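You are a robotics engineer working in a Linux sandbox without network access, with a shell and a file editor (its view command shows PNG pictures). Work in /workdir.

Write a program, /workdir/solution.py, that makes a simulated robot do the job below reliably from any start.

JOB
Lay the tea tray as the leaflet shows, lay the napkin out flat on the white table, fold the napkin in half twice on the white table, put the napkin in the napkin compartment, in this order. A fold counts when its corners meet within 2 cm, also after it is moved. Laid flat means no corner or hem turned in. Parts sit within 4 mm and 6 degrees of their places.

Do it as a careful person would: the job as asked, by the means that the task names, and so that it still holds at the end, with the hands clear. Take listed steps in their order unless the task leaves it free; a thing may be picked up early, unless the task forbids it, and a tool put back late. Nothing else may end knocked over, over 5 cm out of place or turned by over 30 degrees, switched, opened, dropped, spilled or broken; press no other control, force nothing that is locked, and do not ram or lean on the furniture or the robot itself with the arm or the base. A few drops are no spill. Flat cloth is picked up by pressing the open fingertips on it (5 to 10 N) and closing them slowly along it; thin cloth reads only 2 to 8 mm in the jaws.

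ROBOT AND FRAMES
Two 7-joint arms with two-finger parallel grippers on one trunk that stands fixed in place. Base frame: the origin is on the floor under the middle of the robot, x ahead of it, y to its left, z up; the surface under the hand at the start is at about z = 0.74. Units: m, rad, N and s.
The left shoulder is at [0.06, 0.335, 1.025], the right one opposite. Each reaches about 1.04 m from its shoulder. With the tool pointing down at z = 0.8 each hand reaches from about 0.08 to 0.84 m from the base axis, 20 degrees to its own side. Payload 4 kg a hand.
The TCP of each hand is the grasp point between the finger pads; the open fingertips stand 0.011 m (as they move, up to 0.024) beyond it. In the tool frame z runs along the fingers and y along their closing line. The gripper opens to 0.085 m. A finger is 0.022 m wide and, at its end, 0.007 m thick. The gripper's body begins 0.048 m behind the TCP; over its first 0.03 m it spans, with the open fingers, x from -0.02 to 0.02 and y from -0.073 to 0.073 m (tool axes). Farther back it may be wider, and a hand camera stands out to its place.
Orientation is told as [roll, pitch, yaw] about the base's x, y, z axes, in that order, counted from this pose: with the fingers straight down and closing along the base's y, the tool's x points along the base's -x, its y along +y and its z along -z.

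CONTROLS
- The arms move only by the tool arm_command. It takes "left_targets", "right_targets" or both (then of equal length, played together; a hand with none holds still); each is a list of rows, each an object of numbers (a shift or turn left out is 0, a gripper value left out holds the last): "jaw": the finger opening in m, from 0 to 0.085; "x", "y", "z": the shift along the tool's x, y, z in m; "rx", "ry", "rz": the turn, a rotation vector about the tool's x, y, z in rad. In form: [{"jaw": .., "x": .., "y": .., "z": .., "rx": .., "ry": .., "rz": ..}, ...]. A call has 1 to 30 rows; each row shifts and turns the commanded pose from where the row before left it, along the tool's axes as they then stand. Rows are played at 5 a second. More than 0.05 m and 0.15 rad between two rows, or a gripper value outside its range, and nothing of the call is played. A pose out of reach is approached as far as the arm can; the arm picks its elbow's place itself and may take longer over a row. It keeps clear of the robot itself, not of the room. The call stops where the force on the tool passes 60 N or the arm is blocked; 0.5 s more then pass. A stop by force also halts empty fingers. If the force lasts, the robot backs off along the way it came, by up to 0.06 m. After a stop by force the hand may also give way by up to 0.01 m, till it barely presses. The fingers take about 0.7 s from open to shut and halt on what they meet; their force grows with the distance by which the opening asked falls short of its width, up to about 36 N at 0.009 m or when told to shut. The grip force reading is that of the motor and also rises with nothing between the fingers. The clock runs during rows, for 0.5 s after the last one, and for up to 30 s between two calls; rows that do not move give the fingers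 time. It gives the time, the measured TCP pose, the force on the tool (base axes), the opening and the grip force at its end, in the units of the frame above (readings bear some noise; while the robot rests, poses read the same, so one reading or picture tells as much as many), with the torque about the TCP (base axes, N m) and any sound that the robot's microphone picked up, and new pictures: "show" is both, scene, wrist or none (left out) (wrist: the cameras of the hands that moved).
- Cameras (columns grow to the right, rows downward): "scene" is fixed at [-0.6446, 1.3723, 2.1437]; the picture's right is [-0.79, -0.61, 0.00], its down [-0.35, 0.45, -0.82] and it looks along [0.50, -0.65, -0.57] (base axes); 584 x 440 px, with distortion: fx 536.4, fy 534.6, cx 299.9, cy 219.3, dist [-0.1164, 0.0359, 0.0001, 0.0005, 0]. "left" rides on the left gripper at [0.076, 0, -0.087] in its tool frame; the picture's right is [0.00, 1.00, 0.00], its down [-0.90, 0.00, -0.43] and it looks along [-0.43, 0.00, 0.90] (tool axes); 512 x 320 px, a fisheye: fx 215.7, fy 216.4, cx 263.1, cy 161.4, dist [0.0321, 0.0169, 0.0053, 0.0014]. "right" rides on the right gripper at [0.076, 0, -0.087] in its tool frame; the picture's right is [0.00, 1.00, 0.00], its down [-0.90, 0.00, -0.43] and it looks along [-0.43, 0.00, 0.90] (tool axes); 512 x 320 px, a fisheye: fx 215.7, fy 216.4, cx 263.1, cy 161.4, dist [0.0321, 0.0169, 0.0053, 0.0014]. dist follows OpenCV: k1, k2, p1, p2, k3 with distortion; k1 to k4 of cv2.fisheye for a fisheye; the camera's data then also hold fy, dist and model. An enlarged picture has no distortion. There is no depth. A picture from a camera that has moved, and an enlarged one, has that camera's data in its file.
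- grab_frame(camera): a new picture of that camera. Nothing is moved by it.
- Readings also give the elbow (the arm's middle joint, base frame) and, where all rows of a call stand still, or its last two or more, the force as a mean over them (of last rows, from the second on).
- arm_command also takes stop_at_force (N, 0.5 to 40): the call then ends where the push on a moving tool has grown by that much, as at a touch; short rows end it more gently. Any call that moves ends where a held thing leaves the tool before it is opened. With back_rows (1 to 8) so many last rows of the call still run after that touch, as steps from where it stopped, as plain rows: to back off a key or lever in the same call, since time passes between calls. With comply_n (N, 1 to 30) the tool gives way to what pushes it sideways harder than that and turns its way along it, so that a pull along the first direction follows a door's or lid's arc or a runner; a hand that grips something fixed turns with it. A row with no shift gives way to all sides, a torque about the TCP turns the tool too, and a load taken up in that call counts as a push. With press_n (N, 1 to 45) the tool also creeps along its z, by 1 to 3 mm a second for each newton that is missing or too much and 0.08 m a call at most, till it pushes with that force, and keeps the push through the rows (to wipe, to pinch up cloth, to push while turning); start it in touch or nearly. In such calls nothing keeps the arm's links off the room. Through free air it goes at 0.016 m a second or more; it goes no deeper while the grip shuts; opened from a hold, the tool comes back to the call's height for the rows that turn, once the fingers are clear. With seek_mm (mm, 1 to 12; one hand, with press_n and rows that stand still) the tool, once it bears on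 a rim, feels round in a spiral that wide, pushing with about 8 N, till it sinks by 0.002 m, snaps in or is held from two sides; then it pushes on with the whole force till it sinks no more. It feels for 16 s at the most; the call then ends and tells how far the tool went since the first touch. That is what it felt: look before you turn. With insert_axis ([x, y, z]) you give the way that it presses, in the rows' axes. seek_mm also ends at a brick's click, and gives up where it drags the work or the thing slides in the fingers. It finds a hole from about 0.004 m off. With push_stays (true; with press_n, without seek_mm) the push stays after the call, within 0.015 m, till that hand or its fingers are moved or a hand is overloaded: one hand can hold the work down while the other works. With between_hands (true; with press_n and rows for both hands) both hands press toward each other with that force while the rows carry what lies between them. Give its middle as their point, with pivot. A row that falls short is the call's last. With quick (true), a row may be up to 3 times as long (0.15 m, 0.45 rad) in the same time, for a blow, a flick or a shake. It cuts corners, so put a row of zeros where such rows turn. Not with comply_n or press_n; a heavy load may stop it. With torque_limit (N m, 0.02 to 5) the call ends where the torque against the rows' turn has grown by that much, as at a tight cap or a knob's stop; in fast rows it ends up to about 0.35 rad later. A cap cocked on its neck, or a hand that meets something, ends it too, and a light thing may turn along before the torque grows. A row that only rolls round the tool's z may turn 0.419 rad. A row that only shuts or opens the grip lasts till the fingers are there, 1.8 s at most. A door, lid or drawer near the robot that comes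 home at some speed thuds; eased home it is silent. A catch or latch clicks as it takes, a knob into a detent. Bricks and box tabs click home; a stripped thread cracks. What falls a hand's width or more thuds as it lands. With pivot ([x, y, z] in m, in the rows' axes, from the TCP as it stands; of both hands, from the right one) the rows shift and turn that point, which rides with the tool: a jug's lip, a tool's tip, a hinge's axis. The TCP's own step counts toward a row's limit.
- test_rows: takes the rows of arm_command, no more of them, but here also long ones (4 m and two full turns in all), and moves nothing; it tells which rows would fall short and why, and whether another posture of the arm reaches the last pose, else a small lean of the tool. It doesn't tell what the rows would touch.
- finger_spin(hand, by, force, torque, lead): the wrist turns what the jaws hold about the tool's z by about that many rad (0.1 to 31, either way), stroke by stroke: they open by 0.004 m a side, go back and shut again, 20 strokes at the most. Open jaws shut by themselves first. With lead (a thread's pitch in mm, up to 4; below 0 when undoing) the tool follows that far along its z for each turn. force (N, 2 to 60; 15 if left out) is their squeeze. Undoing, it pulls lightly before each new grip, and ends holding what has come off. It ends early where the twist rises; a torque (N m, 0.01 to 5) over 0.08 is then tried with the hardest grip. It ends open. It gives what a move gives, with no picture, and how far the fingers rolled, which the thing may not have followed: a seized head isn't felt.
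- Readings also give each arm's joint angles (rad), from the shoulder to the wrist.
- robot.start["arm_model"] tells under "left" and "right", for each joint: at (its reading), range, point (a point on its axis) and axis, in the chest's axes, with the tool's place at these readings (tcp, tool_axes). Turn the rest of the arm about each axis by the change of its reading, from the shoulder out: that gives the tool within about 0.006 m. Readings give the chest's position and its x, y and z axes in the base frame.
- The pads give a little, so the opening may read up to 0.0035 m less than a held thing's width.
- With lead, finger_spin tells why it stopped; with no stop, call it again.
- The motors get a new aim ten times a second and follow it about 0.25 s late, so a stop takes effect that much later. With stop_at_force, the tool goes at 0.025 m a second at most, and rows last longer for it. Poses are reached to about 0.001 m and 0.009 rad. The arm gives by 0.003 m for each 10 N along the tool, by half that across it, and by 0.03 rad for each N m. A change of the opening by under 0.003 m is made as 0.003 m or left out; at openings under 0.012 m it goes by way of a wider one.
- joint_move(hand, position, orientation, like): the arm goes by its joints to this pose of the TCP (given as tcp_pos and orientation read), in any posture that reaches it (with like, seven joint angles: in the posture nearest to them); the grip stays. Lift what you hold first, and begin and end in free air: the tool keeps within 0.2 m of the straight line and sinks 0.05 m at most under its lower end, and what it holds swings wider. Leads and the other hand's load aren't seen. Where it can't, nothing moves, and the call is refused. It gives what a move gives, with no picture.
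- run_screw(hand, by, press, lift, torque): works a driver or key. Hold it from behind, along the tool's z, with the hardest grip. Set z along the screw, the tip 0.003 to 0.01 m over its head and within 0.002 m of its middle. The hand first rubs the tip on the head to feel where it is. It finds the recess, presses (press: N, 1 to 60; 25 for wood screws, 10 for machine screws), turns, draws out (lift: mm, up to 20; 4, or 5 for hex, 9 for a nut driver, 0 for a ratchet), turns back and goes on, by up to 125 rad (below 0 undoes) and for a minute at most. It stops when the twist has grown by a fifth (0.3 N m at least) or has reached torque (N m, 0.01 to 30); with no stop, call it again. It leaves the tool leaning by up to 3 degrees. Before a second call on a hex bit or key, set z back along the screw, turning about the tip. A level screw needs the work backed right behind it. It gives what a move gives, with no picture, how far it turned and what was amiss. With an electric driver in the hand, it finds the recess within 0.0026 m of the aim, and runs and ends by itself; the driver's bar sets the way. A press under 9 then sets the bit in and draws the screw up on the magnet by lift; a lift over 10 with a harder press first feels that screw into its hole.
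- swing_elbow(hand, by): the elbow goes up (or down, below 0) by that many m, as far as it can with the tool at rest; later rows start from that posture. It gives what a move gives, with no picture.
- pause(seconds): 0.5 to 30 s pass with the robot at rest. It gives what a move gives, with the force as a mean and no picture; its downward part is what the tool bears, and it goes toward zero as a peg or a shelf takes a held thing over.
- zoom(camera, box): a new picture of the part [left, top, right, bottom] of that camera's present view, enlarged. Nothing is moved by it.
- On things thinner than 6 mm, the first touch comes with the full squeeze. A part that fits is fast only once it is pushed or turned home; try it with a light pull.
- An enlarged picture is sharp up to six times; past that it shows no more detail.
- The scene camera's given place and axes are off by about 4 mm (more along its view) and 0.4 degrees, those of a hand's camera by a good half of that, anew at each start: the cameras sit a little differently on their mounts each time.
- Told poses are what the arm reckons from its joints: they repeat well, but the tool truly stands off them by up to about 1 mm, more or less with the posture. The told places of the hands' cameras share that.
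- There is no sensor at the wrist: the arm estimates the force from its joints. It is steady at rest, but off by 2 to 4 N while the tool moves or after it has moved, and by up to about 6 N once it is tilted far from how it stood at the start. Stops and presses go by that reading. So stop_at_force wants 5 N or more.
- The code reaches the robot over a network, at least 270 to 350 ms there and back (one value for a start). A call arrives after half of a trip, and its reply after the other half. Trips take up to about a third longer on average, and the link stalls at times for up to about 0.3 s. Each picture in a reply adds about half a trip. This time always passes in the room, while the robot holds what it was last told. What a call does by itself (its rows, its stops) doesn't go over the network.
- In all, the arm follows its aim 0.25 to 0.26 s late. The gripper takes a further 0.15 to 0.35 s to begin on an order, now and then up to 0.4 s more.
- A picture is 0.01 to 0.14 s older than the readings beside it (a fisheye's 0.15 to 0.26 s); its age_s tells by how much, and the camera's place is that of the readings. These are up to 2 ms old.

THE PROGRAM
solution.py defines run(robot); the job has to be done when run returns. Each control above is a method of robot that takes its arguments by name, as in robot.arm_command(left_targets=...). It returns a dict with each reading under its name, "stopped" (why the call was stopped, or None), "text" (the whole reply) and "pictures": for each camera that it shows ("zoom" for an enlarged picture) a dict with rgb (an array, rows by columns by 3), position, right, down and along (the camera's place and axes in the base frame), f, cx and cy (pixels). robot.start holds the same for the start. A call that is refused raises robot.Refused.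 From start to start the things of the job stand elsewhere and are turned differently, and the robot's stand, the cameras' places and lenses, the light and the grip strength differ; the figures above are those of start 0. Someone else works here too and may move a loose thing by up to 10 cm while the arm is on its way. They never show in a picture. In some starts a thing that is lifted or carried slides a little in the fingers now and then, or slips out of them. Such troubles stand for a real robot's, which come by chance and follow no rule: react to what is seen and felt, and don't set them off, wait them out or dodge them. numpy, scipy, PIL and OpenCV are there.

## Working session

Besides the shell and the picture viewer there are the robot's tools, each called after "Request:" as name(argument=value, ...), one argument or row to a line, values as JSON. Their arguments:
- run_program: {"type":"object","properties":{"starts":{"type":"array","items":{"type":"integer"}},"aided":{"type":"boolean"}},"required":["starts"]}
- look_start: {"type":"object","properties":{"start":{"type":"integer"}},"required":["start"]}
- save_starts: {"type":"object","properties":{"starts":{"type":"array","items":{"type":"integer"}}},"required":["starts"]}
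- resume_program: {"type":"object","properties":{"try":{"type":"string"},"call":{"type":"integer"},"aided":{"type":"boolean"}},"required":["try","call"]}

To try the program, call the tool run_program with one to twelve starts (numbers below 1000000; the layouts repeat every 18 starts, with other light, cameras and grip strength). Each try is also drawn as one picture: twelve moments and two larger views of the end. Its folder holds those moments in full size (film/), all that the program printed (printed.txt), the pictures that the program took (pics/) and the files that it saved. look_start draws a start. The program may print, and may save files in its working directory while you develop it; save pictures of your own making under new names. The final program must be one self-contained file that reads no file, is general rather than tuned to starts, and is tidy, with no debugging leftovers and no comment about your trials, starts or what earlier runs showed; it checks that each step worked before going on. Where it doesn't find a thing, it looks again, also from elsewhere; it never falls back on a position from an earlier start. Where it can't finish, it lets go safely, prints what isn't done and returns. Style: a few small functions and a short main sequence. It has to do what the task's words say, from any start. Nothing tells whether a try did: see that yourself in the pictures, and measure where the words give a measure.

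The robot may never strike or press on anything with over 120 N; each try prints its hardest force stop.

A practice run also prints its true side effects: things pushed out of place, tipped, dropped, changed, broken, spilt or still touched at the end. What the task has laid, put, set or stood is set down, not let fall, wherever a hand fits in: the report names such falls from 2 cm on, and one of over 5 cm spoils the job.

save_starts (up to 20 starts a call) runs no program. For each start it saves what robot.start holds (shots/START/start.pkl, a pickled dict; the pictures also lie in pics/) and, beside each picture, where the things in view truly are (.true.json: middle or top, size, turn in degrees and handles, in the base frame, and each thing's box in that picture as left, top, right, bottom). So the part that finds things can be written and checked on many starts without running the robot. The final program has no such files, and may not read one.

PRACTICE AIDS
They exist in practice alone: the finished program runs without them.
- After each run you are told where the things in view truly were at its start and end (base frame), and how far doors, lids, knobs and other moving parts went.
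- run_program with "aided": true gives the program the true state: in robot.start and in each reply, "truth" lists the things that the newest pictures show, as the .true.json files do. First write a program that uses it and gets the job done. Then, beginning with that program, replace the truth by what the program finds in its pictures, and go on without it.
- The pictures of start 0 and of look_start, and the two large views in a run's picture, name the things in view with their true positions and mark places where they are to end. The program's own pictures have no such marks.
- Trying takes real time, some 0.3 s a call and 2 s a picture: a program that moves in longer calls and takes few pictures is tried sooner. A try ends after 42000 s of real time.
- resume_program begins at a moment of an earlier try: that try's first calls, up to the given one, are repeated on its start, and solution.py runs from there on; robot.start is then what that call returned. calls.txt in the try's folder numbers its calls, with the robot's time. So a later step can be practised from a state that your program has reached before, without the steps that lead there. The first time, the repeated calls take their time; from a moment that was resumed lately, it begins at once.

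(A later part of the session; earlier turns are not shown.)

```bash
cd /workdir; cat src/tray.py
```

```text
# ---------------------------------------------------------------- seeing the tray and its parts

FLOOR_Z, RIM_Z = TABLE_Z + 0.006, TABLE_Z + 0.016
TRAY = np.array([0.335, 0.24])

# place: from the tray's middle, as the leaflet shows it; on: the part beneath; seat: how high the foot then stands over the tray's floor.
# grip: the width that is gripped, and the fingertips' height over the foot.
# rings: edges (height, radius, how far a spout stands out). bands: looks (colour, height, radii, weight).
Part = namedtuple("Part", "name radius height place on seat grip rings bands")
PARTS = [
    Part("coaster", 0.029, 0.016, (0.1036, -0.072), None, 0.0, (0.058, 0.003), [(0.015, 0.0288, 0)],
         [("wood", 0.016, 0.013, 0.027, 1), ("wood", 0.016, 0.032, 0.036, -1), ("red", 0.016, 0, 0.016, -4)]),
    Part("teacup", 0.0275, 0.066, (0.1036, -0.072), "coaster", 0.009, (0.054, 0.036), [(0.0655, 0.0271, 0), (0.0655, 0.0246, 0)],
         [("green", 0.066, 0.0245, 0.0272, 1.2), ("green", 0.066, 0, 0.022, -2)]),
    Part("teacup cover", 0.028, 0.027, (0.1036, -0.072), "teacup", 0.068, (0.015, 0.017), [(0.009, 0.0279, 0), (0.0265, 0.0075, 0)],
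         [("wood", 0.011, 0.016, 0.026, 0.5), ("wood", 0.011, 0.032, 0.036, -0.5), ("red", 0.027, 0, 0.006, 0.5), ("red", 0.011, 0.016, 0.026, -1)]),
    Part("sugar pot", 0.025, 0.042, (0.1036, 0.004), None, 0.0, (0.05, 0.014), [(0.0415, 0.0249, 0), (0.0415, 0.0223, 0)],
         [("blue", 0.042, 0.022, 0.025, 1.2), ("blue", 0.042, 0, 0.02, -2)]),
    Part("sugar pot lid", 0.025, 0.027, (0.1036, 0.004), "sugar pot", 0.035, (0.015, 0.017), [(0.009, 0.0248, 0), (0.0265, 0.0075, 0)],
         [("blue", 0.011, 0, 0.023, 1), ("blue", 0.011, 0.029, 0.033, -1)]),
    Part("creamer", 0.022, 0.052, (0.1036, 0.074), None, 0.0, (0.04, 0.01), [(0.052, 0.018, 0.0054), (0.052, 0.0163, 0.0054), (0.045, 0.0139, 0.001)],
         [("light", 0.052, 0.0145, 0.0175, 1.3), ("light", 0.04, 0, 0.01, -1.3), ("odd", 0.052, 0, 0.03, -3)]),
]

# Where a part stands: its middle, the height of its foot and the heading of its spout.
Stand = namedtuple("Stand", "xy z spout", defaults=(TABLE_Z, 0.0))


def tints(plan):
    """How much each spot of a map looks like each of the parts' colours."""
    r, g, b = plan.colours().transpose(2, 0, 1)
    warm, reddish = b < 0.75 * r, g - b < 0.52 * (r - b)
    green, blue = g > 1.05 * np.maximum(r, b) + 0.01, b > 1.12 * r + 0.02
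    return dict(wood=warm & ~reddish, red=warm & reddish, green=green, blue=blue & ~green,
                light=np.minimum(np.minimum(r, b), 1.15), odd=green | blue | (warm & ~reddish) | (g < 0.12))


def tray_shape(plan):
    return Shape(plan, tints(plan)["red"], "tea tray")


def spot_part(pic, part, centre, half, z):
    """Where near centre a picture looks most like a part whose foot is at z, and how much (1 at best)."""
    plans = {height: Plan(pic, centre, half + 0.036, z + height) for height in {band[1] for band in part.bands}}
    radii = 0.001 * np.hypot(*np.mgrid[-36:37, -36:37])
    likeness = 0
    for colour, height, inner, outer, weight in part.bands:
        band = (radii >= inner) & (radii <= outer)
        likeness = likeness + weight * cv2.filter2D(tints(plans[height])[colour].astype(np.float32), -1, band / band.sum())[36:-36, 36:-36]
    best = np.unravel_index(np.argmax(likeness), likeness.shape)
    return float(likeness[best]), plans[height].xy[36:-36, 36:-36][best]


def fit_rings(pic, part, stand):
    """The stand near this one at which the part's edges show the most contrast."""
    image = cv2.GaussianBlur(pic["rgb"].astype(np.float32), (0, 0), 1.0)
    angles = np.arange(-np.pi, np.pi, np.pi / 90)

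    def contrast(tries):
        total = 0
        for height, radius, spout in part.rings:
            sides = []
            for off in (-0.0006, 0.0006):
                reach = radius + spout * np.exp(-(angles / 0.335) ** 2) + off
                ring = tries[:, None, :2] + reach[:, None] * np.moveaxis(toward(angles + tries[:, 2:]), 0, -1)
                pixels = project(pic, np.dstack([ring, np.full(ring.shape[:2], stand.z + height)]))
                sides.append(cv2.remap(image, pixels.astype(np.float32), None, cv2.INTER_LINEAR))
            total = total + np.sqrt(norm(sides[0] - sides[1])).mean(1) * np.sqrt(radius)
        return total

    best = np.array([*stand.xy, stand.spout])
    spouted = any(ring[2] for ring in part.rings)
    for shift, turn in ((0.007, 0), (0.0007, np.pi), (0.001, 0.12), (0.0003, 0.03)):
        shifts = np.linspace(-shift, shift, 21 if turn == 0 else 5)
        turns = np.linspace(-turn, turn, 91 if turn > 1 else 13) if spouted and turn else [0.0]
        tries = best + np.stack(np.meshgrid(shifts, shifts, turns), -1).reshape(-1, 3)
        best = tries[np.argmax(contrast(tries))]
    return Stand(best[:2], stand.z, best[2])


# ---------------------------------------------------------------- laying the tray

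PITCHES, YAWS = np.radians(np.arange(-32, 33, 4)), np.radians(np.arange(-400, 41, 10))
SPOUT = np.pi / 2             # the heading of the creamer's spout on the tray, as the leaflet shows it


def grip_on(part, stand, yaw, pitch):
    width, height = part.grip
    return fingertips_on(stand.xy, stand.z + height, yaw, pitch, width)._replace(jaw=width + 0.016)


def gripper_balls(pose):
    """Balls (x, y, z, radius) that stand for the whole hand with its fingers."""
    half, tip = pose.jaw / 2, TIPS - 1.5 * pose.jaw ** 2
    finger = np.array([[x, half + 0.004, tip - 0.004, 0.005] for x in (-0.007, 0.007)] + [[x, half + 0.006, tip - 0.02, 0.007] for x in (-0.006, 0.006)]
                      + [[0, half + 0.012, tip - 0.04, 0.015], [0, half / 2 + 0.032, -0.05, 0.022]])
    balls = np.vstack([finger, finger * [1, -1, 1, 1], HAND_BALLS[4:]])
    return np.c_[pose.p + balls[:, :3] @ axes(pose).T, balls[:, 3]]


def clearance(balls, blocks):
    """The least gap between balls and blocks (x, y, half length, half width, rounding, top)."""
    aside = norm(np.maximum(abs(balls[:, None, :2] - blocks[:, :2]) - blocks[:, 2:4], 0)) - blocks[:, 4]
    above = balls[:, None, 2] - blocks[:, 5]
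    return (np.where(above > 0, np.hypot(np.maximum(aside, 0), above), aside) - balls[:, 3:]).min()


class Tray:
    """Finds the tray and lays it with the right hand."""

    def __init__(self, rig):
        self.rig, self.stands, self.laid = rig, {}, []
        corners = rig.calibrate("right", at(self.search(), RIM_Z), 0.22, tray_shape)
        self.xy, self.yaw = corners.mean(0), heading(corners[1] + corners[2] - corners[0] - corners[3])

    def look(self, xy, height, half, over=None):
        self.rig.go("right", viewpoint("right", xy if over is None else over, height, -np.pi if half > 0.2 else None))
        return self.rig.look("right", at(xy, RIM_Z), half)

    def search(self):
        for xy in np.array([[0.52, -0.16], [0.55, 0.05], [0.5, -0.3]]):
            try:
                shape = tray_shape(Plan(self.look(xy, 0.46, 0.33), xy, 0.33, RIM_Z))
                if abs(shape.area / TRAY.prod() - 1) < 0.2:
                    return shape.centre
            except Setback as setback:
                print("Looking for the tray:", setback)
        raise Setback("the tea tray was not found")

    def measure(self):
        """Look whether the tray has been shifted."""
        pic = self.look(self.xy, 0.45, 0.26, self.xy + [0.04, -0.02])
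        far, near = tray_shape(Plan(pic, self.xy, 0.29, RIM_Z)).middle_line(X)
        if norm((far + near) / 2 - self.xy) > 0.005:
            self.xy, self.yaw = (far + near) / 2, heading(far - near)
        return pic

    def level_at(self, xy):
        return FLOOR_Z if all(abs(xy - self.xy) < TRAY / 2) else TABLE_Z

    def survey(self, wanted):
        """Find the parts that are still to be laid, from more and more places till the wanted one is seen."""
        found = {part.name: (0.6, None) for part in PARTS if part.name not in self.laid}
        for count, offset in enumerate([None, (0.06, -0.24), (0.2, -0.25), (-0.08, -0.28), (0.0, 0.2)]):
            centre = self.xy + (offset or 0)
            pic = self.look(centre, 0.46, 0.33) if offset else self.measure()
            for part in PARTS:
                if part.name in found:
                    found[part.name] = max(found[part.name], spot_part(pic, part, centre, 0.29, TABLE_Z), key=lambda f: f[0])
            if offset and min(score for score, _ in found.values()) > 0.7:
                break
        self.stands.update({name: Stand(xy, self.level_at(xy)) for name, (_, xy) in found.items() if xy is not None})
        if found[wanted.name][1] is None:
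            raise Setback(f"the {wanted.name} was not found")

    def recognise(self, pic, part, stand):
        score, xy = spot_part(pic, part, stand.xy, 0.03, stand.z)
        if score < 0.55:
            raise Setback(f"the {part.name} is not where it was")
        return fit_rings(pic, part, stand._replace(xy=xy))

    def locate(self, part):
        """Measure a part from right above it."""
        stand = self.stands[part.name]
        over = np.maximum(stand.xy, self.xy + [-1, -0.38])
        self.stands[part.name] = self.recognise(self.look(stand.xy, 0.29, 0.08, over), part, stand)
        return self.stands[part.name]

    def goal(self, part):
        c, s = toward(self.yaw)
        xy = self.xy + np.array([[c, -s], [s, c]]) @ part.place
        return Stand((xy + self.stands[part.on].xy) / 2 if part.on else xy, FLOOR_Z + part.seat, self.yaw + SPOUT)

    def blocks(self, moving):
        """What is in the way of a part: the other parts, the tray's rims, and the wall at the table's end."""
        others = [(*self.stands[p.name].xy, 0, 0, p.radius, self.stands[p.name].z + p.height) for p in PARTS if p is not moving and p.name in self.stands]
        rims = [(*(self.xy + x * X), 0, TRAY[1] / 2, 0.004, RIM_Z + 0.002) for x in (-0.1635, 0.043, 0.1635)]
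        rims += [(*(self.xy + y * Y), TRAY[0] / 2, 0, 0.004, RIM_Z + 0.002) for y in (-0.116, 0.116)]
        return np.array(others + rims + [(*(self.xy - 0.99 * Y), 1, 0, 0.5, 3)])

    def choose_grip(self, part, stand, goal):
        """The poses in which to take a part and to set it down: clear of all else, and as upright as reach allows.
        Behind the tray the leaflet may stand close to a part's left."""
        blocks, spouted = self.blocks(part), part.rings[0][2] > 0
        turn = wrap(goal.spout - stand.spout) if spouted else 0.0

        def cost(where, yaw, pitch):
            pose = grip_on(part, where, yaw, pitch)
            if abs(yaw - mid_yaw("right", pose)) > 2.7 or not NEAR < norm(arm_span("right", pose)) < REACH - 0.003:
                return np.inf
            on_spout = spouted and abs(np.sin(yaw - where.spout)) > 0.7
            balls = gripper_balls(pose)
            leaflet = np.array([[*(where.xy + [0.2, 0.25]), 0.2, 0.2, 0, TABLE_Z + 0.12]])
            by_leaflet = all(where.xy - self.xy > [0.17, -0.3]) * max(0, 0.012 - clearance(balls, leaflet))
            return 2 * on_spout + 100 * max(0, 0.012 - clearance(balls, blocks)) + 10 * by_leaflet + abs(pitch) / 2

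        takes = np.array([[cost(stand, yaw, pitch) for yaw in YAWS] for pitch in PITCHES])
        puts = np.array([[cost(goal, yaw + turn, pitch) for yaw in YAWS] for pitch in PITCHES])
        apart = YAWS - YAWS[:, None]
        total = takes[:, :, None] + puts[:, None] + 0.03 * abs(apart + turn) + np.where(spouted & (abs(wrap(apart)) > 0.01), np.inf, 0)
        if not np.isfinite(total.min()):
            raise Setback(f"the {part.name} is out of reach")
        k, i, j = np.unravel_index(np.argmin(total), total.shape)
        return grip_on(part, stand, YAWS[i], PITCHES[k]), grip_on(part, goal, YAWS[j] + turn, PITCHES[k])

    def route(self, part, stand, goal, take, put):
        """Poses that carry a part low over the table and round the tall things, and turn it over the empty compartment."""
        pitch = take.tilt @ toward(take.yaw)
        lane = at((self.xy[0] - 0.02, goal.xy[1]), put.yaw)
        knots = [at(stand.xy, take.yaw), at(np.minimum(stand.xy, [self.xy[0] + 0.12, 1]), take.yaw), at(lane, take.yaw), lane, at(goal.xy, put.yaw)]
        if norm(goal.xy - stand.xy) < 0.02 and abs(put.yaw - take.yaw) < 0.5:
            knots = [knots[0], knots[-1]]
        stops = np.vstack([np.linspace(a, b, 2 + int(norm((b - a) / [0.022, 0.022, 0.14])))[1:] for a, b in zip(knots[:1] + knots, knots)])
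        blocks, feet = self.blocks(part), []
        for *xy, yaw in stops:
            ring = np.array([[*(xy + part.radius * toward(a)), TABLE_Z, 0] for a in np.arange(12) * np.pi / 6])
            balls = np.vstack([ring, gripper_balls(grip_on(part, Stand(xy), yaw, pitch)._replace(jaw=part.grip[0]))])
            feet.append(next((up for up in np.arange(0.028, 0.15, 0.004) if clearance(balls + [0, 0, up, 0], blocks) > 0.008), 0.15))
        feet[-1] = max(feet[-1], goal.z - TABLE_Z + 0.016)
        steps = np.arange(len(feet))
        feet = np.max(feet - 0.025 * np.maximum(abs(steps - steps[:, None]) - 1, 0), axis=1)
        return [grip_on(part, Stand(stop[:2], TABLE_Z + up), stop[2], pitch)._replace(jaw=None) for stop, up in zip(stops, feet)]

    def holds(self, part):
        return abs(self.rig.width("right") - part.grip[0] + 0.001) < 0.006

    def take(self, part, stand, grip):
        rig = self.rig
        hover = raised(grip, part.height - part.grip[1] + 0.02)._replace(jaw=2 * part.radius + 0.016)
        rig.go("right", raised(hover, max(0, TABLE_Z + 0.15 - hover.p[2])), hover)
        if norm(self.recognise(rig.look("right", at(stand.xy, stand.z + part.height), 0.05), part, stand).xy - stand.xy) > 0.007:
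            raise Setback(f"the {part.name} has been moved")
        if rig.attempt({"right": [grip]}, step=0.01, stop_at_force=12):
            raise Setback(f"the fingers met something on the way to the {part.name}")
        rig.play({"right": [{"jaw": part.grip[0] + 0.004}, {"jaw": 0.0}, {"jaw": 0.0}]})
        if not self.holds(part):
            raise Setback(f"the {part.name} is not in the fingers")

    def set_down(self, part, grip):
        """Lower a part till it bears on something, and let it go."""
        rig = self.rig
        rig.go("right", raised(grip, 0.014)._replace(jaw=None), step=0.02)
        rig.attempt({"right": [raised(grip, -0.008)._replace(jaw=None)]}, step=0.0015, stop_at_force=6)
        self.withdraw(grip.jaw)

    def withdraw(self, jaw):
        rig = self.rig
        rig.play({"right": [{"jaw": jaw}, {"jaw": jaw}]})
        rig.attempt({"right": [raised(rig.pose("right"), max(0.05, TABLE_Z + 0.16 - rig.pose("right").p[2]))]})

    def bring(self, part, stand, goal):
        take, put = self.choose_grip(part, stand, goal)
        route = self.route(part, stand, goal, take, put)
        carrying = False
        try:
            self.take(part, stand, take)
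            carrying = True
            self.rig.go("right", *route, step=0.025)
            self.set_down(part, put)
        except Setback:
            if carrying and self.holds(part):
                self.rig.attempt({"right": [raised(self.rig.pose("right"), 0.05), raised(take, 0.12)._replace(jaw=None)]})
                self.set_down(part, take)
            else:
                self.withdraw(take.jaw)
            raise
        self.stands[part.name] = goal

    def misplaced(self, part, leeway):
        stand, goal = self.locate(part), self.goal(part)
        askew = abs(wrap(stand.spout - goal.spout)) if part.rings[0][2] else 0.0
        return max(norm(stand.xy - goal.xy) / 0.004, askew / np.radians(6)) > leeway

    def lay(self, part):
        """Bring a part to its place, and again till it is seen to sit there."""
        lost, brought = True, 0
        for _ in range(9):
            try:
                if lost:
                    self.survey(part)
                if not self.misplaced(part, 0.4 + 0.1 * brought):
                    self.laid.append(part.name)
                    return
                self.bring(part, self.stands[part.name], self.goal(part))
                lost, brought = False, brought + 1
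            except Setback as setback:
                print(f"Laying the {part.name}:", setback)
                lost = True
        raise Setback(f"the {part.name} could not be laid")
```

```bash
cd /workdir; sed -n 1,230p src/cloth.py
```

```text
# ---------------------------------------------------------------- seeing the napkin

NAPKIN = 0.274                # the length of a hem
STRIPE = 0.0048               # the width of the check's white stripes

Tip = namedtuple("Tip", "xy inward angle")
Hem = namedtuple("Hem", "left right inward")


class Cloth(Shape):
    """The napkin's outline in a map of the table."""

    def __init__(self, plan):
        r, g, b = plan.colours().transpose(2, 0, 1)
        super().__init__(plan, (b < 0.83 * r) & (g - b > 0.58 * (r - b)) & (g - b < 0.9 * (r - b)) & (r > 0.25), "napkin")
        self.plan, self.whiteness = plan, b / (r + 1e-6)
        self.share = self.area / NAPKIN ** 2

    def tip_at(self, xy, radius=0.03):
        near = self.inside[norm(self.inside - xy) < radius]
        return Tip(xy, unit(near.mean(0) - xy), 2 * len(near) * self.cell / radius ** 2)

    def tips(self):
        """The outline's outer bends, the sharpest first."""
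        hull = cv2.convexHull(self.outline.astype(np.float32))[:, 0].astype(float)
        tips = []
        for tip in sorted(map(self.tip_at, hull), key=lambda t: t.angle):
            if all(norm(tip.xy - t.xy) > (0.04 if t.angle < 1.8 else 0.02) for t in tips):
                tips.append(tip)
        return tips

    def tip_far_from(self, xy):
        return self.tip_at(self.outline[np.argmax(norm(self.outline - xy))])

    def hems(self):
        """Pairs of tips that may have a hem between them, each with how unlike a whole hem they look."""
        hems = []
        for a, b in permutations([t for t in self.tips() if 0.6 < t.angle < 2.6], 2):
            along, length = unit(a.xy - b.xy), norm(a.xy - b.xy)
            inward = np.array([along[1], -along[0]])
            inward *= np.sign((self.centre - a.xy) @ inward)
            beyond = -((self.outline - a.xy) @ inward).min()
            if 0.2 < length < 0.31 and beyond < 0.025 and -0.5 < heading(along) < 2.4 and b.xy[1] < max(0.3, a.xy[1] - 0.1):
                hems.append((abs(a.angle - 1.57) + abs(b.angle - 1.57) + abs(length - NAPKIN) / 0.04 + beyond / 0.03, Hem(a.xy, b.xy, inward)))
        return hems

    def is_square(self, short):
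        """Whether the whole napkin shows, with no corner shorter than that."""
        return all(np.less(self.misfit(NAPKIN, NAPKIN), [short, max(0.009, 0.7 * short), 0.012]))

    def corner_gap(self, xy, inward):
        """Where the hems meet near a point, and how far short of that the cloth ends."""
        sides = np.array([toward(heading(inward) + turn) for turn in (np.pi / 4, -np.pi / 4)])
        near = (self.outline[norm(self.outline - xy) < 0.06] - xy) @ sides.T
        hems = [near[(near[:, 1 - k] > 0.025) & (abs(near[:, k]) < 0.018), k] for k in (0, 1)]
        if min(map(len, hems)) < 5:
            raise Setback("a corner of the napkin is not where it was")
        meet = np.array([np.median(hem) for hem in hems])
        return xy + meet @ sides, (near - meet).sum(1).min() / np.sqrt(2)

    def whiteness_at(self, points):
        cells = np.round((points - self.plan.xy[0, 0]) / self.plan.res).astype(int).clip(0, len(self.whiteness) - 1)
        return self.whiteness[cells[..., 0], cells[..., 1]]

    def middle_row(self, way, insets):
        """Two points on the thread that halves the napkin, just inside its edges and the one along way first.
        That thread runs beside the middle stripe, on the side of the hem that has a stripe of its own."""
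        ends = self.middle_line(way)
        along = unit(ends[0] - ends[1])
        across = np.array([-along[1], along[0]])
        rim = self.outline[abs((self.outline - self.centre) @ along) < 0.05]
        side = max((1, -1), key=lambda s: np.median(self.whiteness_at(rim[s * (rim - self.centre) @ across > 0] - 0.003 * s * across)))
        offsets, points = np.linspace(-0.016, 0.016, 65), []
        for xy in (ends[0] - insets[0] * along, ends[1] + insets[1] * along):
            patch = xy + offsets[:, None, None] * across + 1.25 * offsets[16:-16, None] * along
            profile = np.convolve(np.median(self.whiteness_at(patch), 1), np.hanning(15), "same")
            points.append(xy + (offsets[np.argmax(profile)] + side * STRIPE / 2) * across)
        return points

    def overhang(self, way):
        """For layers that run along way from a crease: how far the longest reaches past half a hem."""
        corners = self.corners()
        a, b = corners[np.argsort(corners @ way)[:2]]
        out = unit([(a - b)[1], (b - a)[0]])
        return abs((self.outline - a) @ out).max() - NAPKIN / 2

    def corner_near(self, xy, out):
        """The corner that points along out: between the outline's tip and where the two hems would meet."""
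        sides = np.array([toward(heading(out) + turn) for turn in (np.pi / 4, -np.pi / 4)])
        near = self.outline[norm(self.outline - xy) < 0.045]
        if not len(near):
            raise Setback("a corner of the napkin is not where it was")
        tip = near[np.argmax(near @ out)]
        return (tip + (near[norm(near - tip) < 0.025] @ sides.T).max(0) @ sides) / 2


def table_edge(plan):
    """The x at which the white table begins in a map: the farthest line along which it gets brighter."""
    rise = np.percentile(np.gradient(cv2.GaussianBlur(plan.rgb.min(2), (0, 0), 1.5), axis=0), 35, axis=1)
    last = np.flatnonzero(rise >= 0.2 * rise.max())[-1]
    return plan.xy[np.argmax(rise * (abs(np.arange(len(rise)) - last) < 8)), 0, 0]


# ---------------------------------------------------------------- handling the napkin

ONE_LAYER, TWO_LAYERS = 0.0011, 0.0026   # the least that the jaws read on them
STILL = {"z": 1e-4}
SPREAD_TRIES = 22

# A place to touch: the heading of the closing line, the turn or the slide that is to follow, and how far the closing line may be off.
Spot = namedtuple("Spot", "xy closing turn slide leeway", defaults=(0.0, np.zeros(2), 0.3))


def tip_spot(tip, inward, deeper):
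    """Where to pinch a tip so that both fingers press on it; it is to be turned until it points inward."""
    inset = np.clip(0.026 / np.tan(min(tip.angle, 2.5) / 2), 0.026, 0.04) + deeper
    return Spot(tip.xy + inset * tip.inward, heading(tip.inward) + np.pi / 2, wrap(heading(inward) - heading(tip.inward)))


def slope(length, last=0.012):
    """The way (how far before its end, how high) on which hanging cloth is drawn onto the table."""
    return [(length + 0.08, length + 0.017), (length + 0.012, length - 0.008), (0.052, last + 0.02), (0, last)]


def comb(run, last=0.012):
    """The same from beyond the table's edge, which combs out what is turned under at the trailing hem."""
    return [(run - 0.08, 0.29), (run + 0.045, 0.29), (run + 0.045, 0.17), (run - 0.05, 0.11), (run - 0.15, 0.045), (0, last)]


class Hands:
    """The ways in which the two hands work on cloth."""

    def __init__(self, rig, tray):
        self.rig, self.tray = rig, tray
        self.tea_things = np.array([(*(tray + p.place), 0, 0, p.radius + 0.003, FLOOR_Z + p.seat + p.height) for p in PARTS])

    def parked(self, hand):
        return Pose(np.array([0.42, 0.58 if hand == "left" else self.tray[1] - 0.08, 1.0]), SIDE[hand] * np.pi, jaw=0.085)

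    def clear(self):
        """Take the empty hands up and aside."""
        rig = self.rig
        rig.attempt({h: [raised(rig.pose(h), max(0, TABLE_Z + 0.17 - rig.pose(h).p[2])), self.parked(h)] for h in HANDS})
        rig.settle(0.9)

    def room(self, pose):
        """How far a hand keeps from the leaflet behind and from the things on the tray."""
        balls, radii = hand_balls(pose), HAND_BALLS[:, 3]
        leaflet = 0.82 * (self.tray[0] + 0.18 - balls[:, 0]) + 0.57 * (balls[:, 2] - TABLE_Z)
        return min((leaflet - radii).min(), clearance(np.c_[balls, radii], self.tea_things))

    def grips(self, hand, spot, z, yaw=None):
        """The best poses in which a hand can touch a spot, each with a cost."""
        turns = [(wrap(spot.closing + np.pi / 2, 0, np.pi) + off * spot.leeway + k * np.pi, abs(off) * (spot.leeway > 0))
                 for off in np.linspace(-1, 1, 5 if spot.leeway else 1) for k in range(-2, 3)]
        grips = []
        for turn, off in turns if yaw is None else [(yaw, 0)]:
            for pitch in np.radians(np.arange(-40, 41, 4)):
                pose = fingertips_on(spot.xy, z, turn, pitch)
                twist = abs(turn - mid_yaw(hand, pose)), abs(turn + spot.turn - mid_yaw(hand, pose))
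                if (twist[0] < 2.8 or yaw is not None) and all(NEAR < norm(arm_span(hand, p)) < REACH and self.room(p) > 0.005 for p in (pose, shifted(pose, spot.slide))):
                    grips.append((0.5 * abs(pitch) + pitch ** 2 + off + 0.03 * twist[0] + 3 * max(0, twist[1] - 2.5), pose))
        if not grips:
            raise OutOfReach(f"the napkin is out of the {hand} hand's reach")
        return sorted(grips, key=lambda g: g[0])[:50]

    def choose_grips(self, spots, z, holder=None, yaws=None):
        options = {h: self.grips(h, s, z, yaws and yaws[h]) for h, s in spots.items()}
        if holder:
            options[holder] = [(0, self.rig.pose(holder))]
        if len(options) == 1:
            return {h: grips[0][1] for h, grips in options.items()}
        pairs = [(a[0] + b[0] + 40 * max(0, 0.02 - hand_gap(a[1], b[1])), a[1], b[1]) for a in options["left"] for b in options["right"]]
        best = dict(zip(HANDS, min(pairs, key=lambda p: p[0])[1:]))
        return {h: best[h] for h in spots}

    def touch(self, spots, z, jaw=0.0):
        """Bring the fingertips to just over the spots."""
        grips = {h: raised(g, -1.5 * jaw ** 2)._replace(jaw=jaw) for h, g in self.choose_grips(spots, z).items()}
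        self.rig.move({h: [raised(g, 0.08), raised(g, 0.015), g] for h, g in grips.items()})
        return grips

    def lift_off(self, hands, height=0.08):
        self.rig.attempt({h: [raised(self.rig.pose(h), height)] for h in hands})

    def pinch(self, spots, jaw=0.036, press=7, holder=None):
        """Press the open fingertips on the spots and shut them slowly; tells the poses in which the hands are to carry."""
        rig = self.rig
        on_tray = any(all(abs(spot.xy - self.tray) < TRAY / 2) for spot in spots.values())
        grips = self.choose_grips(spots, (FLOOR_Z if on_tray else TABLE_Z) + 0.001, holder)
        places = {**{h: rig.pose(h) for h in HANDS if h == holder}, **grips}
        span = places["left"].p - places["right"].p if len(places) == 2 else np.zeros(3)
        rows, ways = {}, {}
        for hand, grip in grips.items():
            R = axes(grip)
            touch = grip._replace(p=grip.p + R[:, 2] * 1.3 * jaw ** 2, jaw=jaw)
            aside = SIDE[hand] * unit(span)[:2]
            ways[hand] = [shifted(touch, 0.05 * aside, 0.13), raised(touch, 0.05), raised(touch, 0.012), raised(touch, 0.001)]
            give = -R[:2, 1] @ aside * jaw / 16
            rows[hand] = [STILL] * 6 + [{**STILL, "jaw": float(j), "y": float(give)} for j in np.linspace(jaw, 0, 9)[1:]] + [STILL] * 2
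        try:
            rig.move(ways)
        except Setback as setback:
            raise OutOfReach(setback) from None
        if rig.play(rows, press_n=press):
            rig.play({h: [{**STILL, "jaw": float(j)} for j in np.linspace(rig.width(h), 0, 5)[1:]] + [STILL] * 2 for h in grips}, press_n=6)
        self.lift_off(grips, 0.03)
        return {h: Pose(rig.pose(h).p, wrap(spots[h].closing + np.pi / 2, grips[h].yaw, np.pi) + spots[h].turn) for h in grips}

    def press_open(self, hands, way, jaw, slide):
        """Press the shut fingertips down and iron the cloth by opening them, while the hands slide along way."""
        rows = {}
        for hand in hands:
            along = float(axes(self.rig.pose(hand))[:2, 1] @ way)
            first = min(slide, jaw / 2)
            rows[hand] = ([STILL] * 5 + [{**STILL, "jaw": float(j), "y": along * first / 8} for j in np.linspace(0, jaw, 9)[1:]]
                          + [{**STILL, "y": along * (slide - first) / 4}] * 4)
        self.rig.play(rows, press_n=7.5)
        self.lift_off(hands)

    def check_hold(self, hands, least=ONE_LAYER):
        for hand in hands:
            if not least <= self.rig.width(hand) < 0.02:
                raise Setback(f"the {hand} hand has no proper hold of the napkin")

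    def span(self):
        return norm(fingertips(self.rig.pose("left")) - fingertips(self.rig.pose("right")))
```

```bash
cd /workdir; sed -n 231,450p src/cloth.py
```

```text
    def side_by_side(self, carry, x, y_right):
        """End poses for both hands in a line along y, as far apart as they are now."""
        ys = {"right": y_right, "left": y_right + self.span() - 0.002}
        return {h: pose._replace(p=np.array([x, ys[h], 0])) for h, pose in carry.items()}

    def stretch(self, span):
        """Part the hands up to this span, or till the cloth is taut; tells by how much."""
        rig, before = self.rig, self.span()
        away = unit(rig.pose("left").p - rig.pose("right").p)[:2]
        if span > before + 0.005 and rig.attempt({"left": [shifted(rig.pose("left"), away * (span - before))]}, step=0.01, stop_at_force=5):
            rig.go("left", shifted(rig.pose("left"), -0.012 * away))
        self.check_hold(HANDS)
        return self.span() - before

    def hang(self, tops, lift):
        """Lift the cloth and take the hands to these poses; two keep their distance as they swing round."""
        starts = {h: raised(self.rig.pose(h), lift) for h in tops}
        ways = {h: [starts[h]] for h in tops}
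        for s in (0.25, 0.5, 0.75) if len(tops) == 2 else ():
            poses = {h: blend(starts[h], tops[h], s) for h in HANDS}
            chord = (fingertips(poses["left"]) - fingertips(poses["right"]))[:2]
            for h in HANDS:
                ways[h].append(shifted(poses[h], SIDE[h] * unit(chord) * (self.span() - 0.002 - norm(chord)) / 2))
        self.rig.move({h: ways[h] + [tops[h]] for h in tops})
        self.check_hold(tops)

    def drape(self, ends, way, descent, span=None):
        """Hang the cloth from the hands and draw it onto the table, so that it trails taut behind their end poses."""
        paths = {h: [end._replace(p=at(end.p[:2] - back * way, TABLE_Z + TIPS + up)) for back, up in descent] for h, end in ends.items()}
        self.hang({h: path[0] for h, path in paths.items()}, descent[0][1] * (0.36 if len(ends) == 2 else 0.95))
        if span:
            gain = self.stretch(span)
            paths["left"] = [shifted(pose, gain * Y) for pose in paths["left"]]
        self.rig.move({h: path[1:] for h, path in paths.items()}, step=0.03)

    def let_go(self, hands, way=(0, 0)):
        """Open the fingers and draw them off the cloth."""
        ways = {}
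        for hand in hands:
            pose = opened(self.rig.pose(hand), 0.03)
            clear = pose._replace(p=pose.p - 0.035 * axes(pose)[:, 2] + at(0.008 * np.array(way), 0))
            ways[hand] = [pose, shifted(pose, 0.002 * np.array(way)), clear, raised(clear, 0.05)]
        self.rig.move(ways)


class Napkin(Hands):
    """Spreads, folds and stows the napkin, on the free table between the tray and the table's left end."""

    def __init__(self, rig, tray):
        super().__init__(rig, tray)
        self.clear()
        self.edge = self.find_edge(tray + [-0.2, 0.5], 0.13)
        self.front, self.back = self.edge + 0.04, min(tray[0] + 0.15, 0.7)
        self.right = tray[1] + 0.18
        self.middle = np.array([self.back - NAPKIN / 2, self.right + NAPKIN / 2])
        self.last_hem = np.zeros(2)

    # ---- looking

    def find_edge(self, xy, half):
        self.rig.go("left", viewpoint("left", np.maximum(xy + 0.1 * X, [0.42, 0]), 0.4, np.pi))
        return table_edge(Plan(self.rig.look("left", at(xy, TABLE_Z), 1.45 * half), xy, half, TABLE_Z))

    def glance(self, hand, xy, half, z=TABLE_Z + 0.002):
        return Cloth(Plan(self.rig.look(hand, at(xy, z), half), xy, half * 1.1, z))

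    def see(self, hand, xy, half, z=TABLE_Z + 0.002, aside=0.0):
        self.rig.go(hand, viewpoint(hand, xy + aside * Y, min(0.46, 0.1 + 1.4 * half), SIDE[hand] * np.pi))
        return self.glance(hand, xy, half, z)

    def find(self):
        """Find the whole napkin, with both hands empty."""
        self.clear()
        for xy in self.middle + np.array([[0, 0.05], [0, 0.3], [-0.05, -0.2]]):
            try:
                cloth = self.see("left", xy, 0.3)
                return cloth if abs(cloth.outline - xy).max() < 0.29 else self.see("left", cloth.centre, 0.3)
            except Setback as setback:
                print("Looking for the napkin:", setback)
        raise Setback("the napkin was not found")

    def recover(self):
        """Lay down whatever the hands still hold, well inside the table."""
        rig = self.rig
        holding = [h for h in HANDS if ONE_LAYER <= rig.width(h) < 0.02]
        for hand in HANDS:
            if hand not in holding:
                rig.attempt({hand: [raised(rig.pose(hand), 0.002)._replace(jaw=max(0.04, rig.width(hand)))]})
                rig.attempt({hand: [raised(rig.pose(hand), max(0, TABLE_Z + 0.17 - rig.pose(hand).p[2])), self.parked(hand)]})
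        if holding:
            poses = {h: rig.pose(h) for h in holding}
            centre = np.mean([p.p for p in poses.values()], 0)
            if centre[2] > TABLE_Z + 0.08 or centre[1] < self.right - 0.02:
                shift = self.middle - centre[:2]
                rig.attempt({h: [raised(p, 0.03), shifted(p, shift, 0.03), shifted(p, shift + 0.05 * X, TABLE_Z + 0.045 - p.p[2])] for h, p in poses.items()})
            rig.attempt({h: [rig.pose(h)._replace(jaw=0.04), raised(rig.pose(h), 0.1)] for h in holding})

    # ---- spreading

    def take_tip(self, hand, look, inward, holder=None, depths=(0.0, 0.012, 0.024), most=0.02):
        """Pinch the tip that look finds; after a miss, or a hold thicker than most, again and farther in."""
        for deeper in depths:
            carry = self.pinch({hand: tip_spot(look(), inward, deeper)}, holder=holder)
            if ONE_LAYER <= self.rig.width(hand) < most:
                return carry
            self.rig.go(hand, raised(self.rig.pose(hand), -0.02))
            self.let_go([hand])
        raise Setback(f"the {hand} hand could not take a corner")

    def untangle(self):
        """The tip that trails behind a hand is a corner, and behind a corner trails the opposite one. Laid down by
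        these two the napkin is a triangle, whose apex shares a hem with either."""
        rig = self.rig
        end = np.array([np.clip(0.46, self.front + 0.09, self.back - 0.12), self.right + 0.4])

        def handiest():
            return min(self.find().tips(), key=lambda t: t.angle + 20 * max(0, self.right - t.xy[1], self.front - t.xy[0], t.xy[0] - self.back))

        def trailing():
            return self.see("right", end - 0.26 * Y, 0.19).tip_far_from(end)

        def apex():
            return self.see("left", base + 0.1 * X, 0.2, aside=self.right + 0.24 - base[1]).tip_far_from(base - X)

        for last in (False, False, True):
            self.drape({"left": self.take_tip("left", handiest, -Y)["left"]._replace(p=at(end, 0))}, Y, slope(0.35))
            if last or norm(trailing().xy - end) > 0.315:
                break
            self.let_go(["left"], Y)
        carry = {"left": rig.pose("left")._replace(tilt=np.zeros(2)), **self.take_tip("right", trailing, Y, "left")}
        ends = self.side_by_side(carry, max(self.front + 0.02, 0.35), self.right + 0.02)
        self.drape(ends, -X, slope(0.175), 0.325)
        self.let_go(["left"], -X)
        base = (ends["left"].p + ends["right"].p)[:2] / 2
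        carry = {"right": carry["right"]._replace(yaw=carry["right"].yaw + np.pi / 4)}
        carry.update(self.take_tip("left", apex, -X - Y, "right", (0.012, 0.034, 0.05), TWO_LAYERS))
        self.drape(self.side_by_side(carry, self.back, self.right + 0.027), X, comb(self.back - self.edge), 0.22)
        self.let_go(HANDS, X)
        self.last_hem = -X

    def lay_by(self, hem):
        """Pinch both ends of a hem, lay the napkin out behind it the same side up, and iron the pinches open."""
        along = unit(hem.left - hem.right)
        across = np.array([along[1], -along[0]])
        way, span = -np.sign(hem.inward @ across) * X, NAPKIN - 0.03
        x = self.back - 0.04 if way[0] > 0 else self.edge + 0.075
        carry = self.pinch({h: Spot(xy - 0.015 * SIDE[h] * along + 0.027 * hem.inward, heading(across), -heading(across)) for h, xy in zip(HANDS, hem)})
        self.last_hem = -way
        self.check_hold(HANDS)
        spots = {h: Spot(end.p[:2], 0.0, slide=0.025 * way) for h, end in self.side_by_side(carry, x, self.right + 0.015).items()}
        ends = self.choose_grips(spots, TABLE_Z + 0.001, yaws={h: carry[h].yaw for h in HANDS})
        self.drape(ends, way, comb(x - self.edge, 0.022) if way[0] > 0 else slope(0.23, 0.022), span)
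        poses = {h: self.rig.pose(h) for h in HANDS}
        self.rig.move({h: [shifted(p, -0.004 * way, -0.009), shifted(p, -0.016 * way, ends[h].p[2] - p.p[2])] for h, p in poses.items()}, step=0.008)
        self.press_open(HANDS, way, 0.036, 0.038)

    def lay_by_best_hem(self, cloth):
        """Lay the napkin out anew by the best hem in reach; tells whether there was one. The far hem and the right one let it be combed."""
        def cost(flaw, hem):
            along = unit(hem.left - hem.right)
            uncombed = hem.inward @ [along[1], -along[0]] > 0
            return flaw + (hem.inward @ self.last_hem > 0.7) + (cloth.share > 0.85) * uncombed * (0.7 + 0.2 * hem.inward[0])

        for _, hem in sorted(cloth.hems(), key=lambda h: cost(*h)):
            try:
                self.lay_by(hem)
                return True
            except OutOfReach:
                self.recover()
        return False

    def unbend(self, hinge, inward):
        """Take a corner that stands up by its faces, carry it inward and press its crease the other way."""
        rig, hand = self.rig, "left" if inward[1] < 0 else "right"
        grip = raised(self.touch({hand: Spot(hinge, heading(inward), slide=0.075 * inward, leeway=0)}, TABLE_Z + 0.003, 0.032)[hand], 0.0015)
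        rig.go(hand, *[grip._replace(jaw=jaw) for jaw in (0.022, 0.014, 0.006, 0, 0, 0)])
        if rig.width(hand) >= ONE_LAYER:
            way = [shifted(grip, on * inward, up)._replace(jaw=None) for on, up in ((0.008, 0.018), (0.03, 0.028), (0.055, 0.018), (0.075, 0.003))]
            rig.go(hand, *way, step=0.015)
            rig.play({hand: [STILL] * 6}, press_n=8)
            self.lift_off([hand], 0.02)
            rig.go(hand, *way[2::-1], step=0.015)
        rig.go(hand, rig.pose(hand)._replace(jaw=0.03), raised(rig.pose(hand), 0.002), raised(rig.pose(hand), 0.08))

    def mend_corners(self, cloth):
        """Look at each corner from right above and straighten those that stand up; tells whether any did."""
        corners, mended = cloth.corners(), False
        for xy in sorted(corners, key=lambda c: heading(c - cloth.centre)):
            inward = unit(corners.mean(0) - xy)
            xy, gap = self.see("left", xy, 0.075).corner_gap(xy, inward)
            if gap > 0.0055:
                self.clear()
                self.unbend(xy + max(gap, 0.0095) * inward, inward)
                self.clear()
                mended = True
        return mended

    def spread(self):
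        """Work on the napkin till it is seen to lie flat."""
        relaid = mendings = 0
        for _ in range(SPREAD_TRIES):
            try:
                cloth = self.find()
                if mendings < 2 and cloth.is_square(0.025):
                    mendings += 1
                    if self.mend_corners(cloth):
                        continue
                if cloth.is_square(0.007):
                    return cloth
                relaid, mendings = relaid + 1 + (cloth.share < 0.7), 0
                if relaid > 7 or cloth.share < 0.42 or not self.lay_by_best_hem(cloth):
                    relaid = 0
                    self.untangle()
            except Setback as setback:
                print("Spreading the napkin:", setback)
                self.recover()
        raise Setback("the napkin would not lie flat")
```

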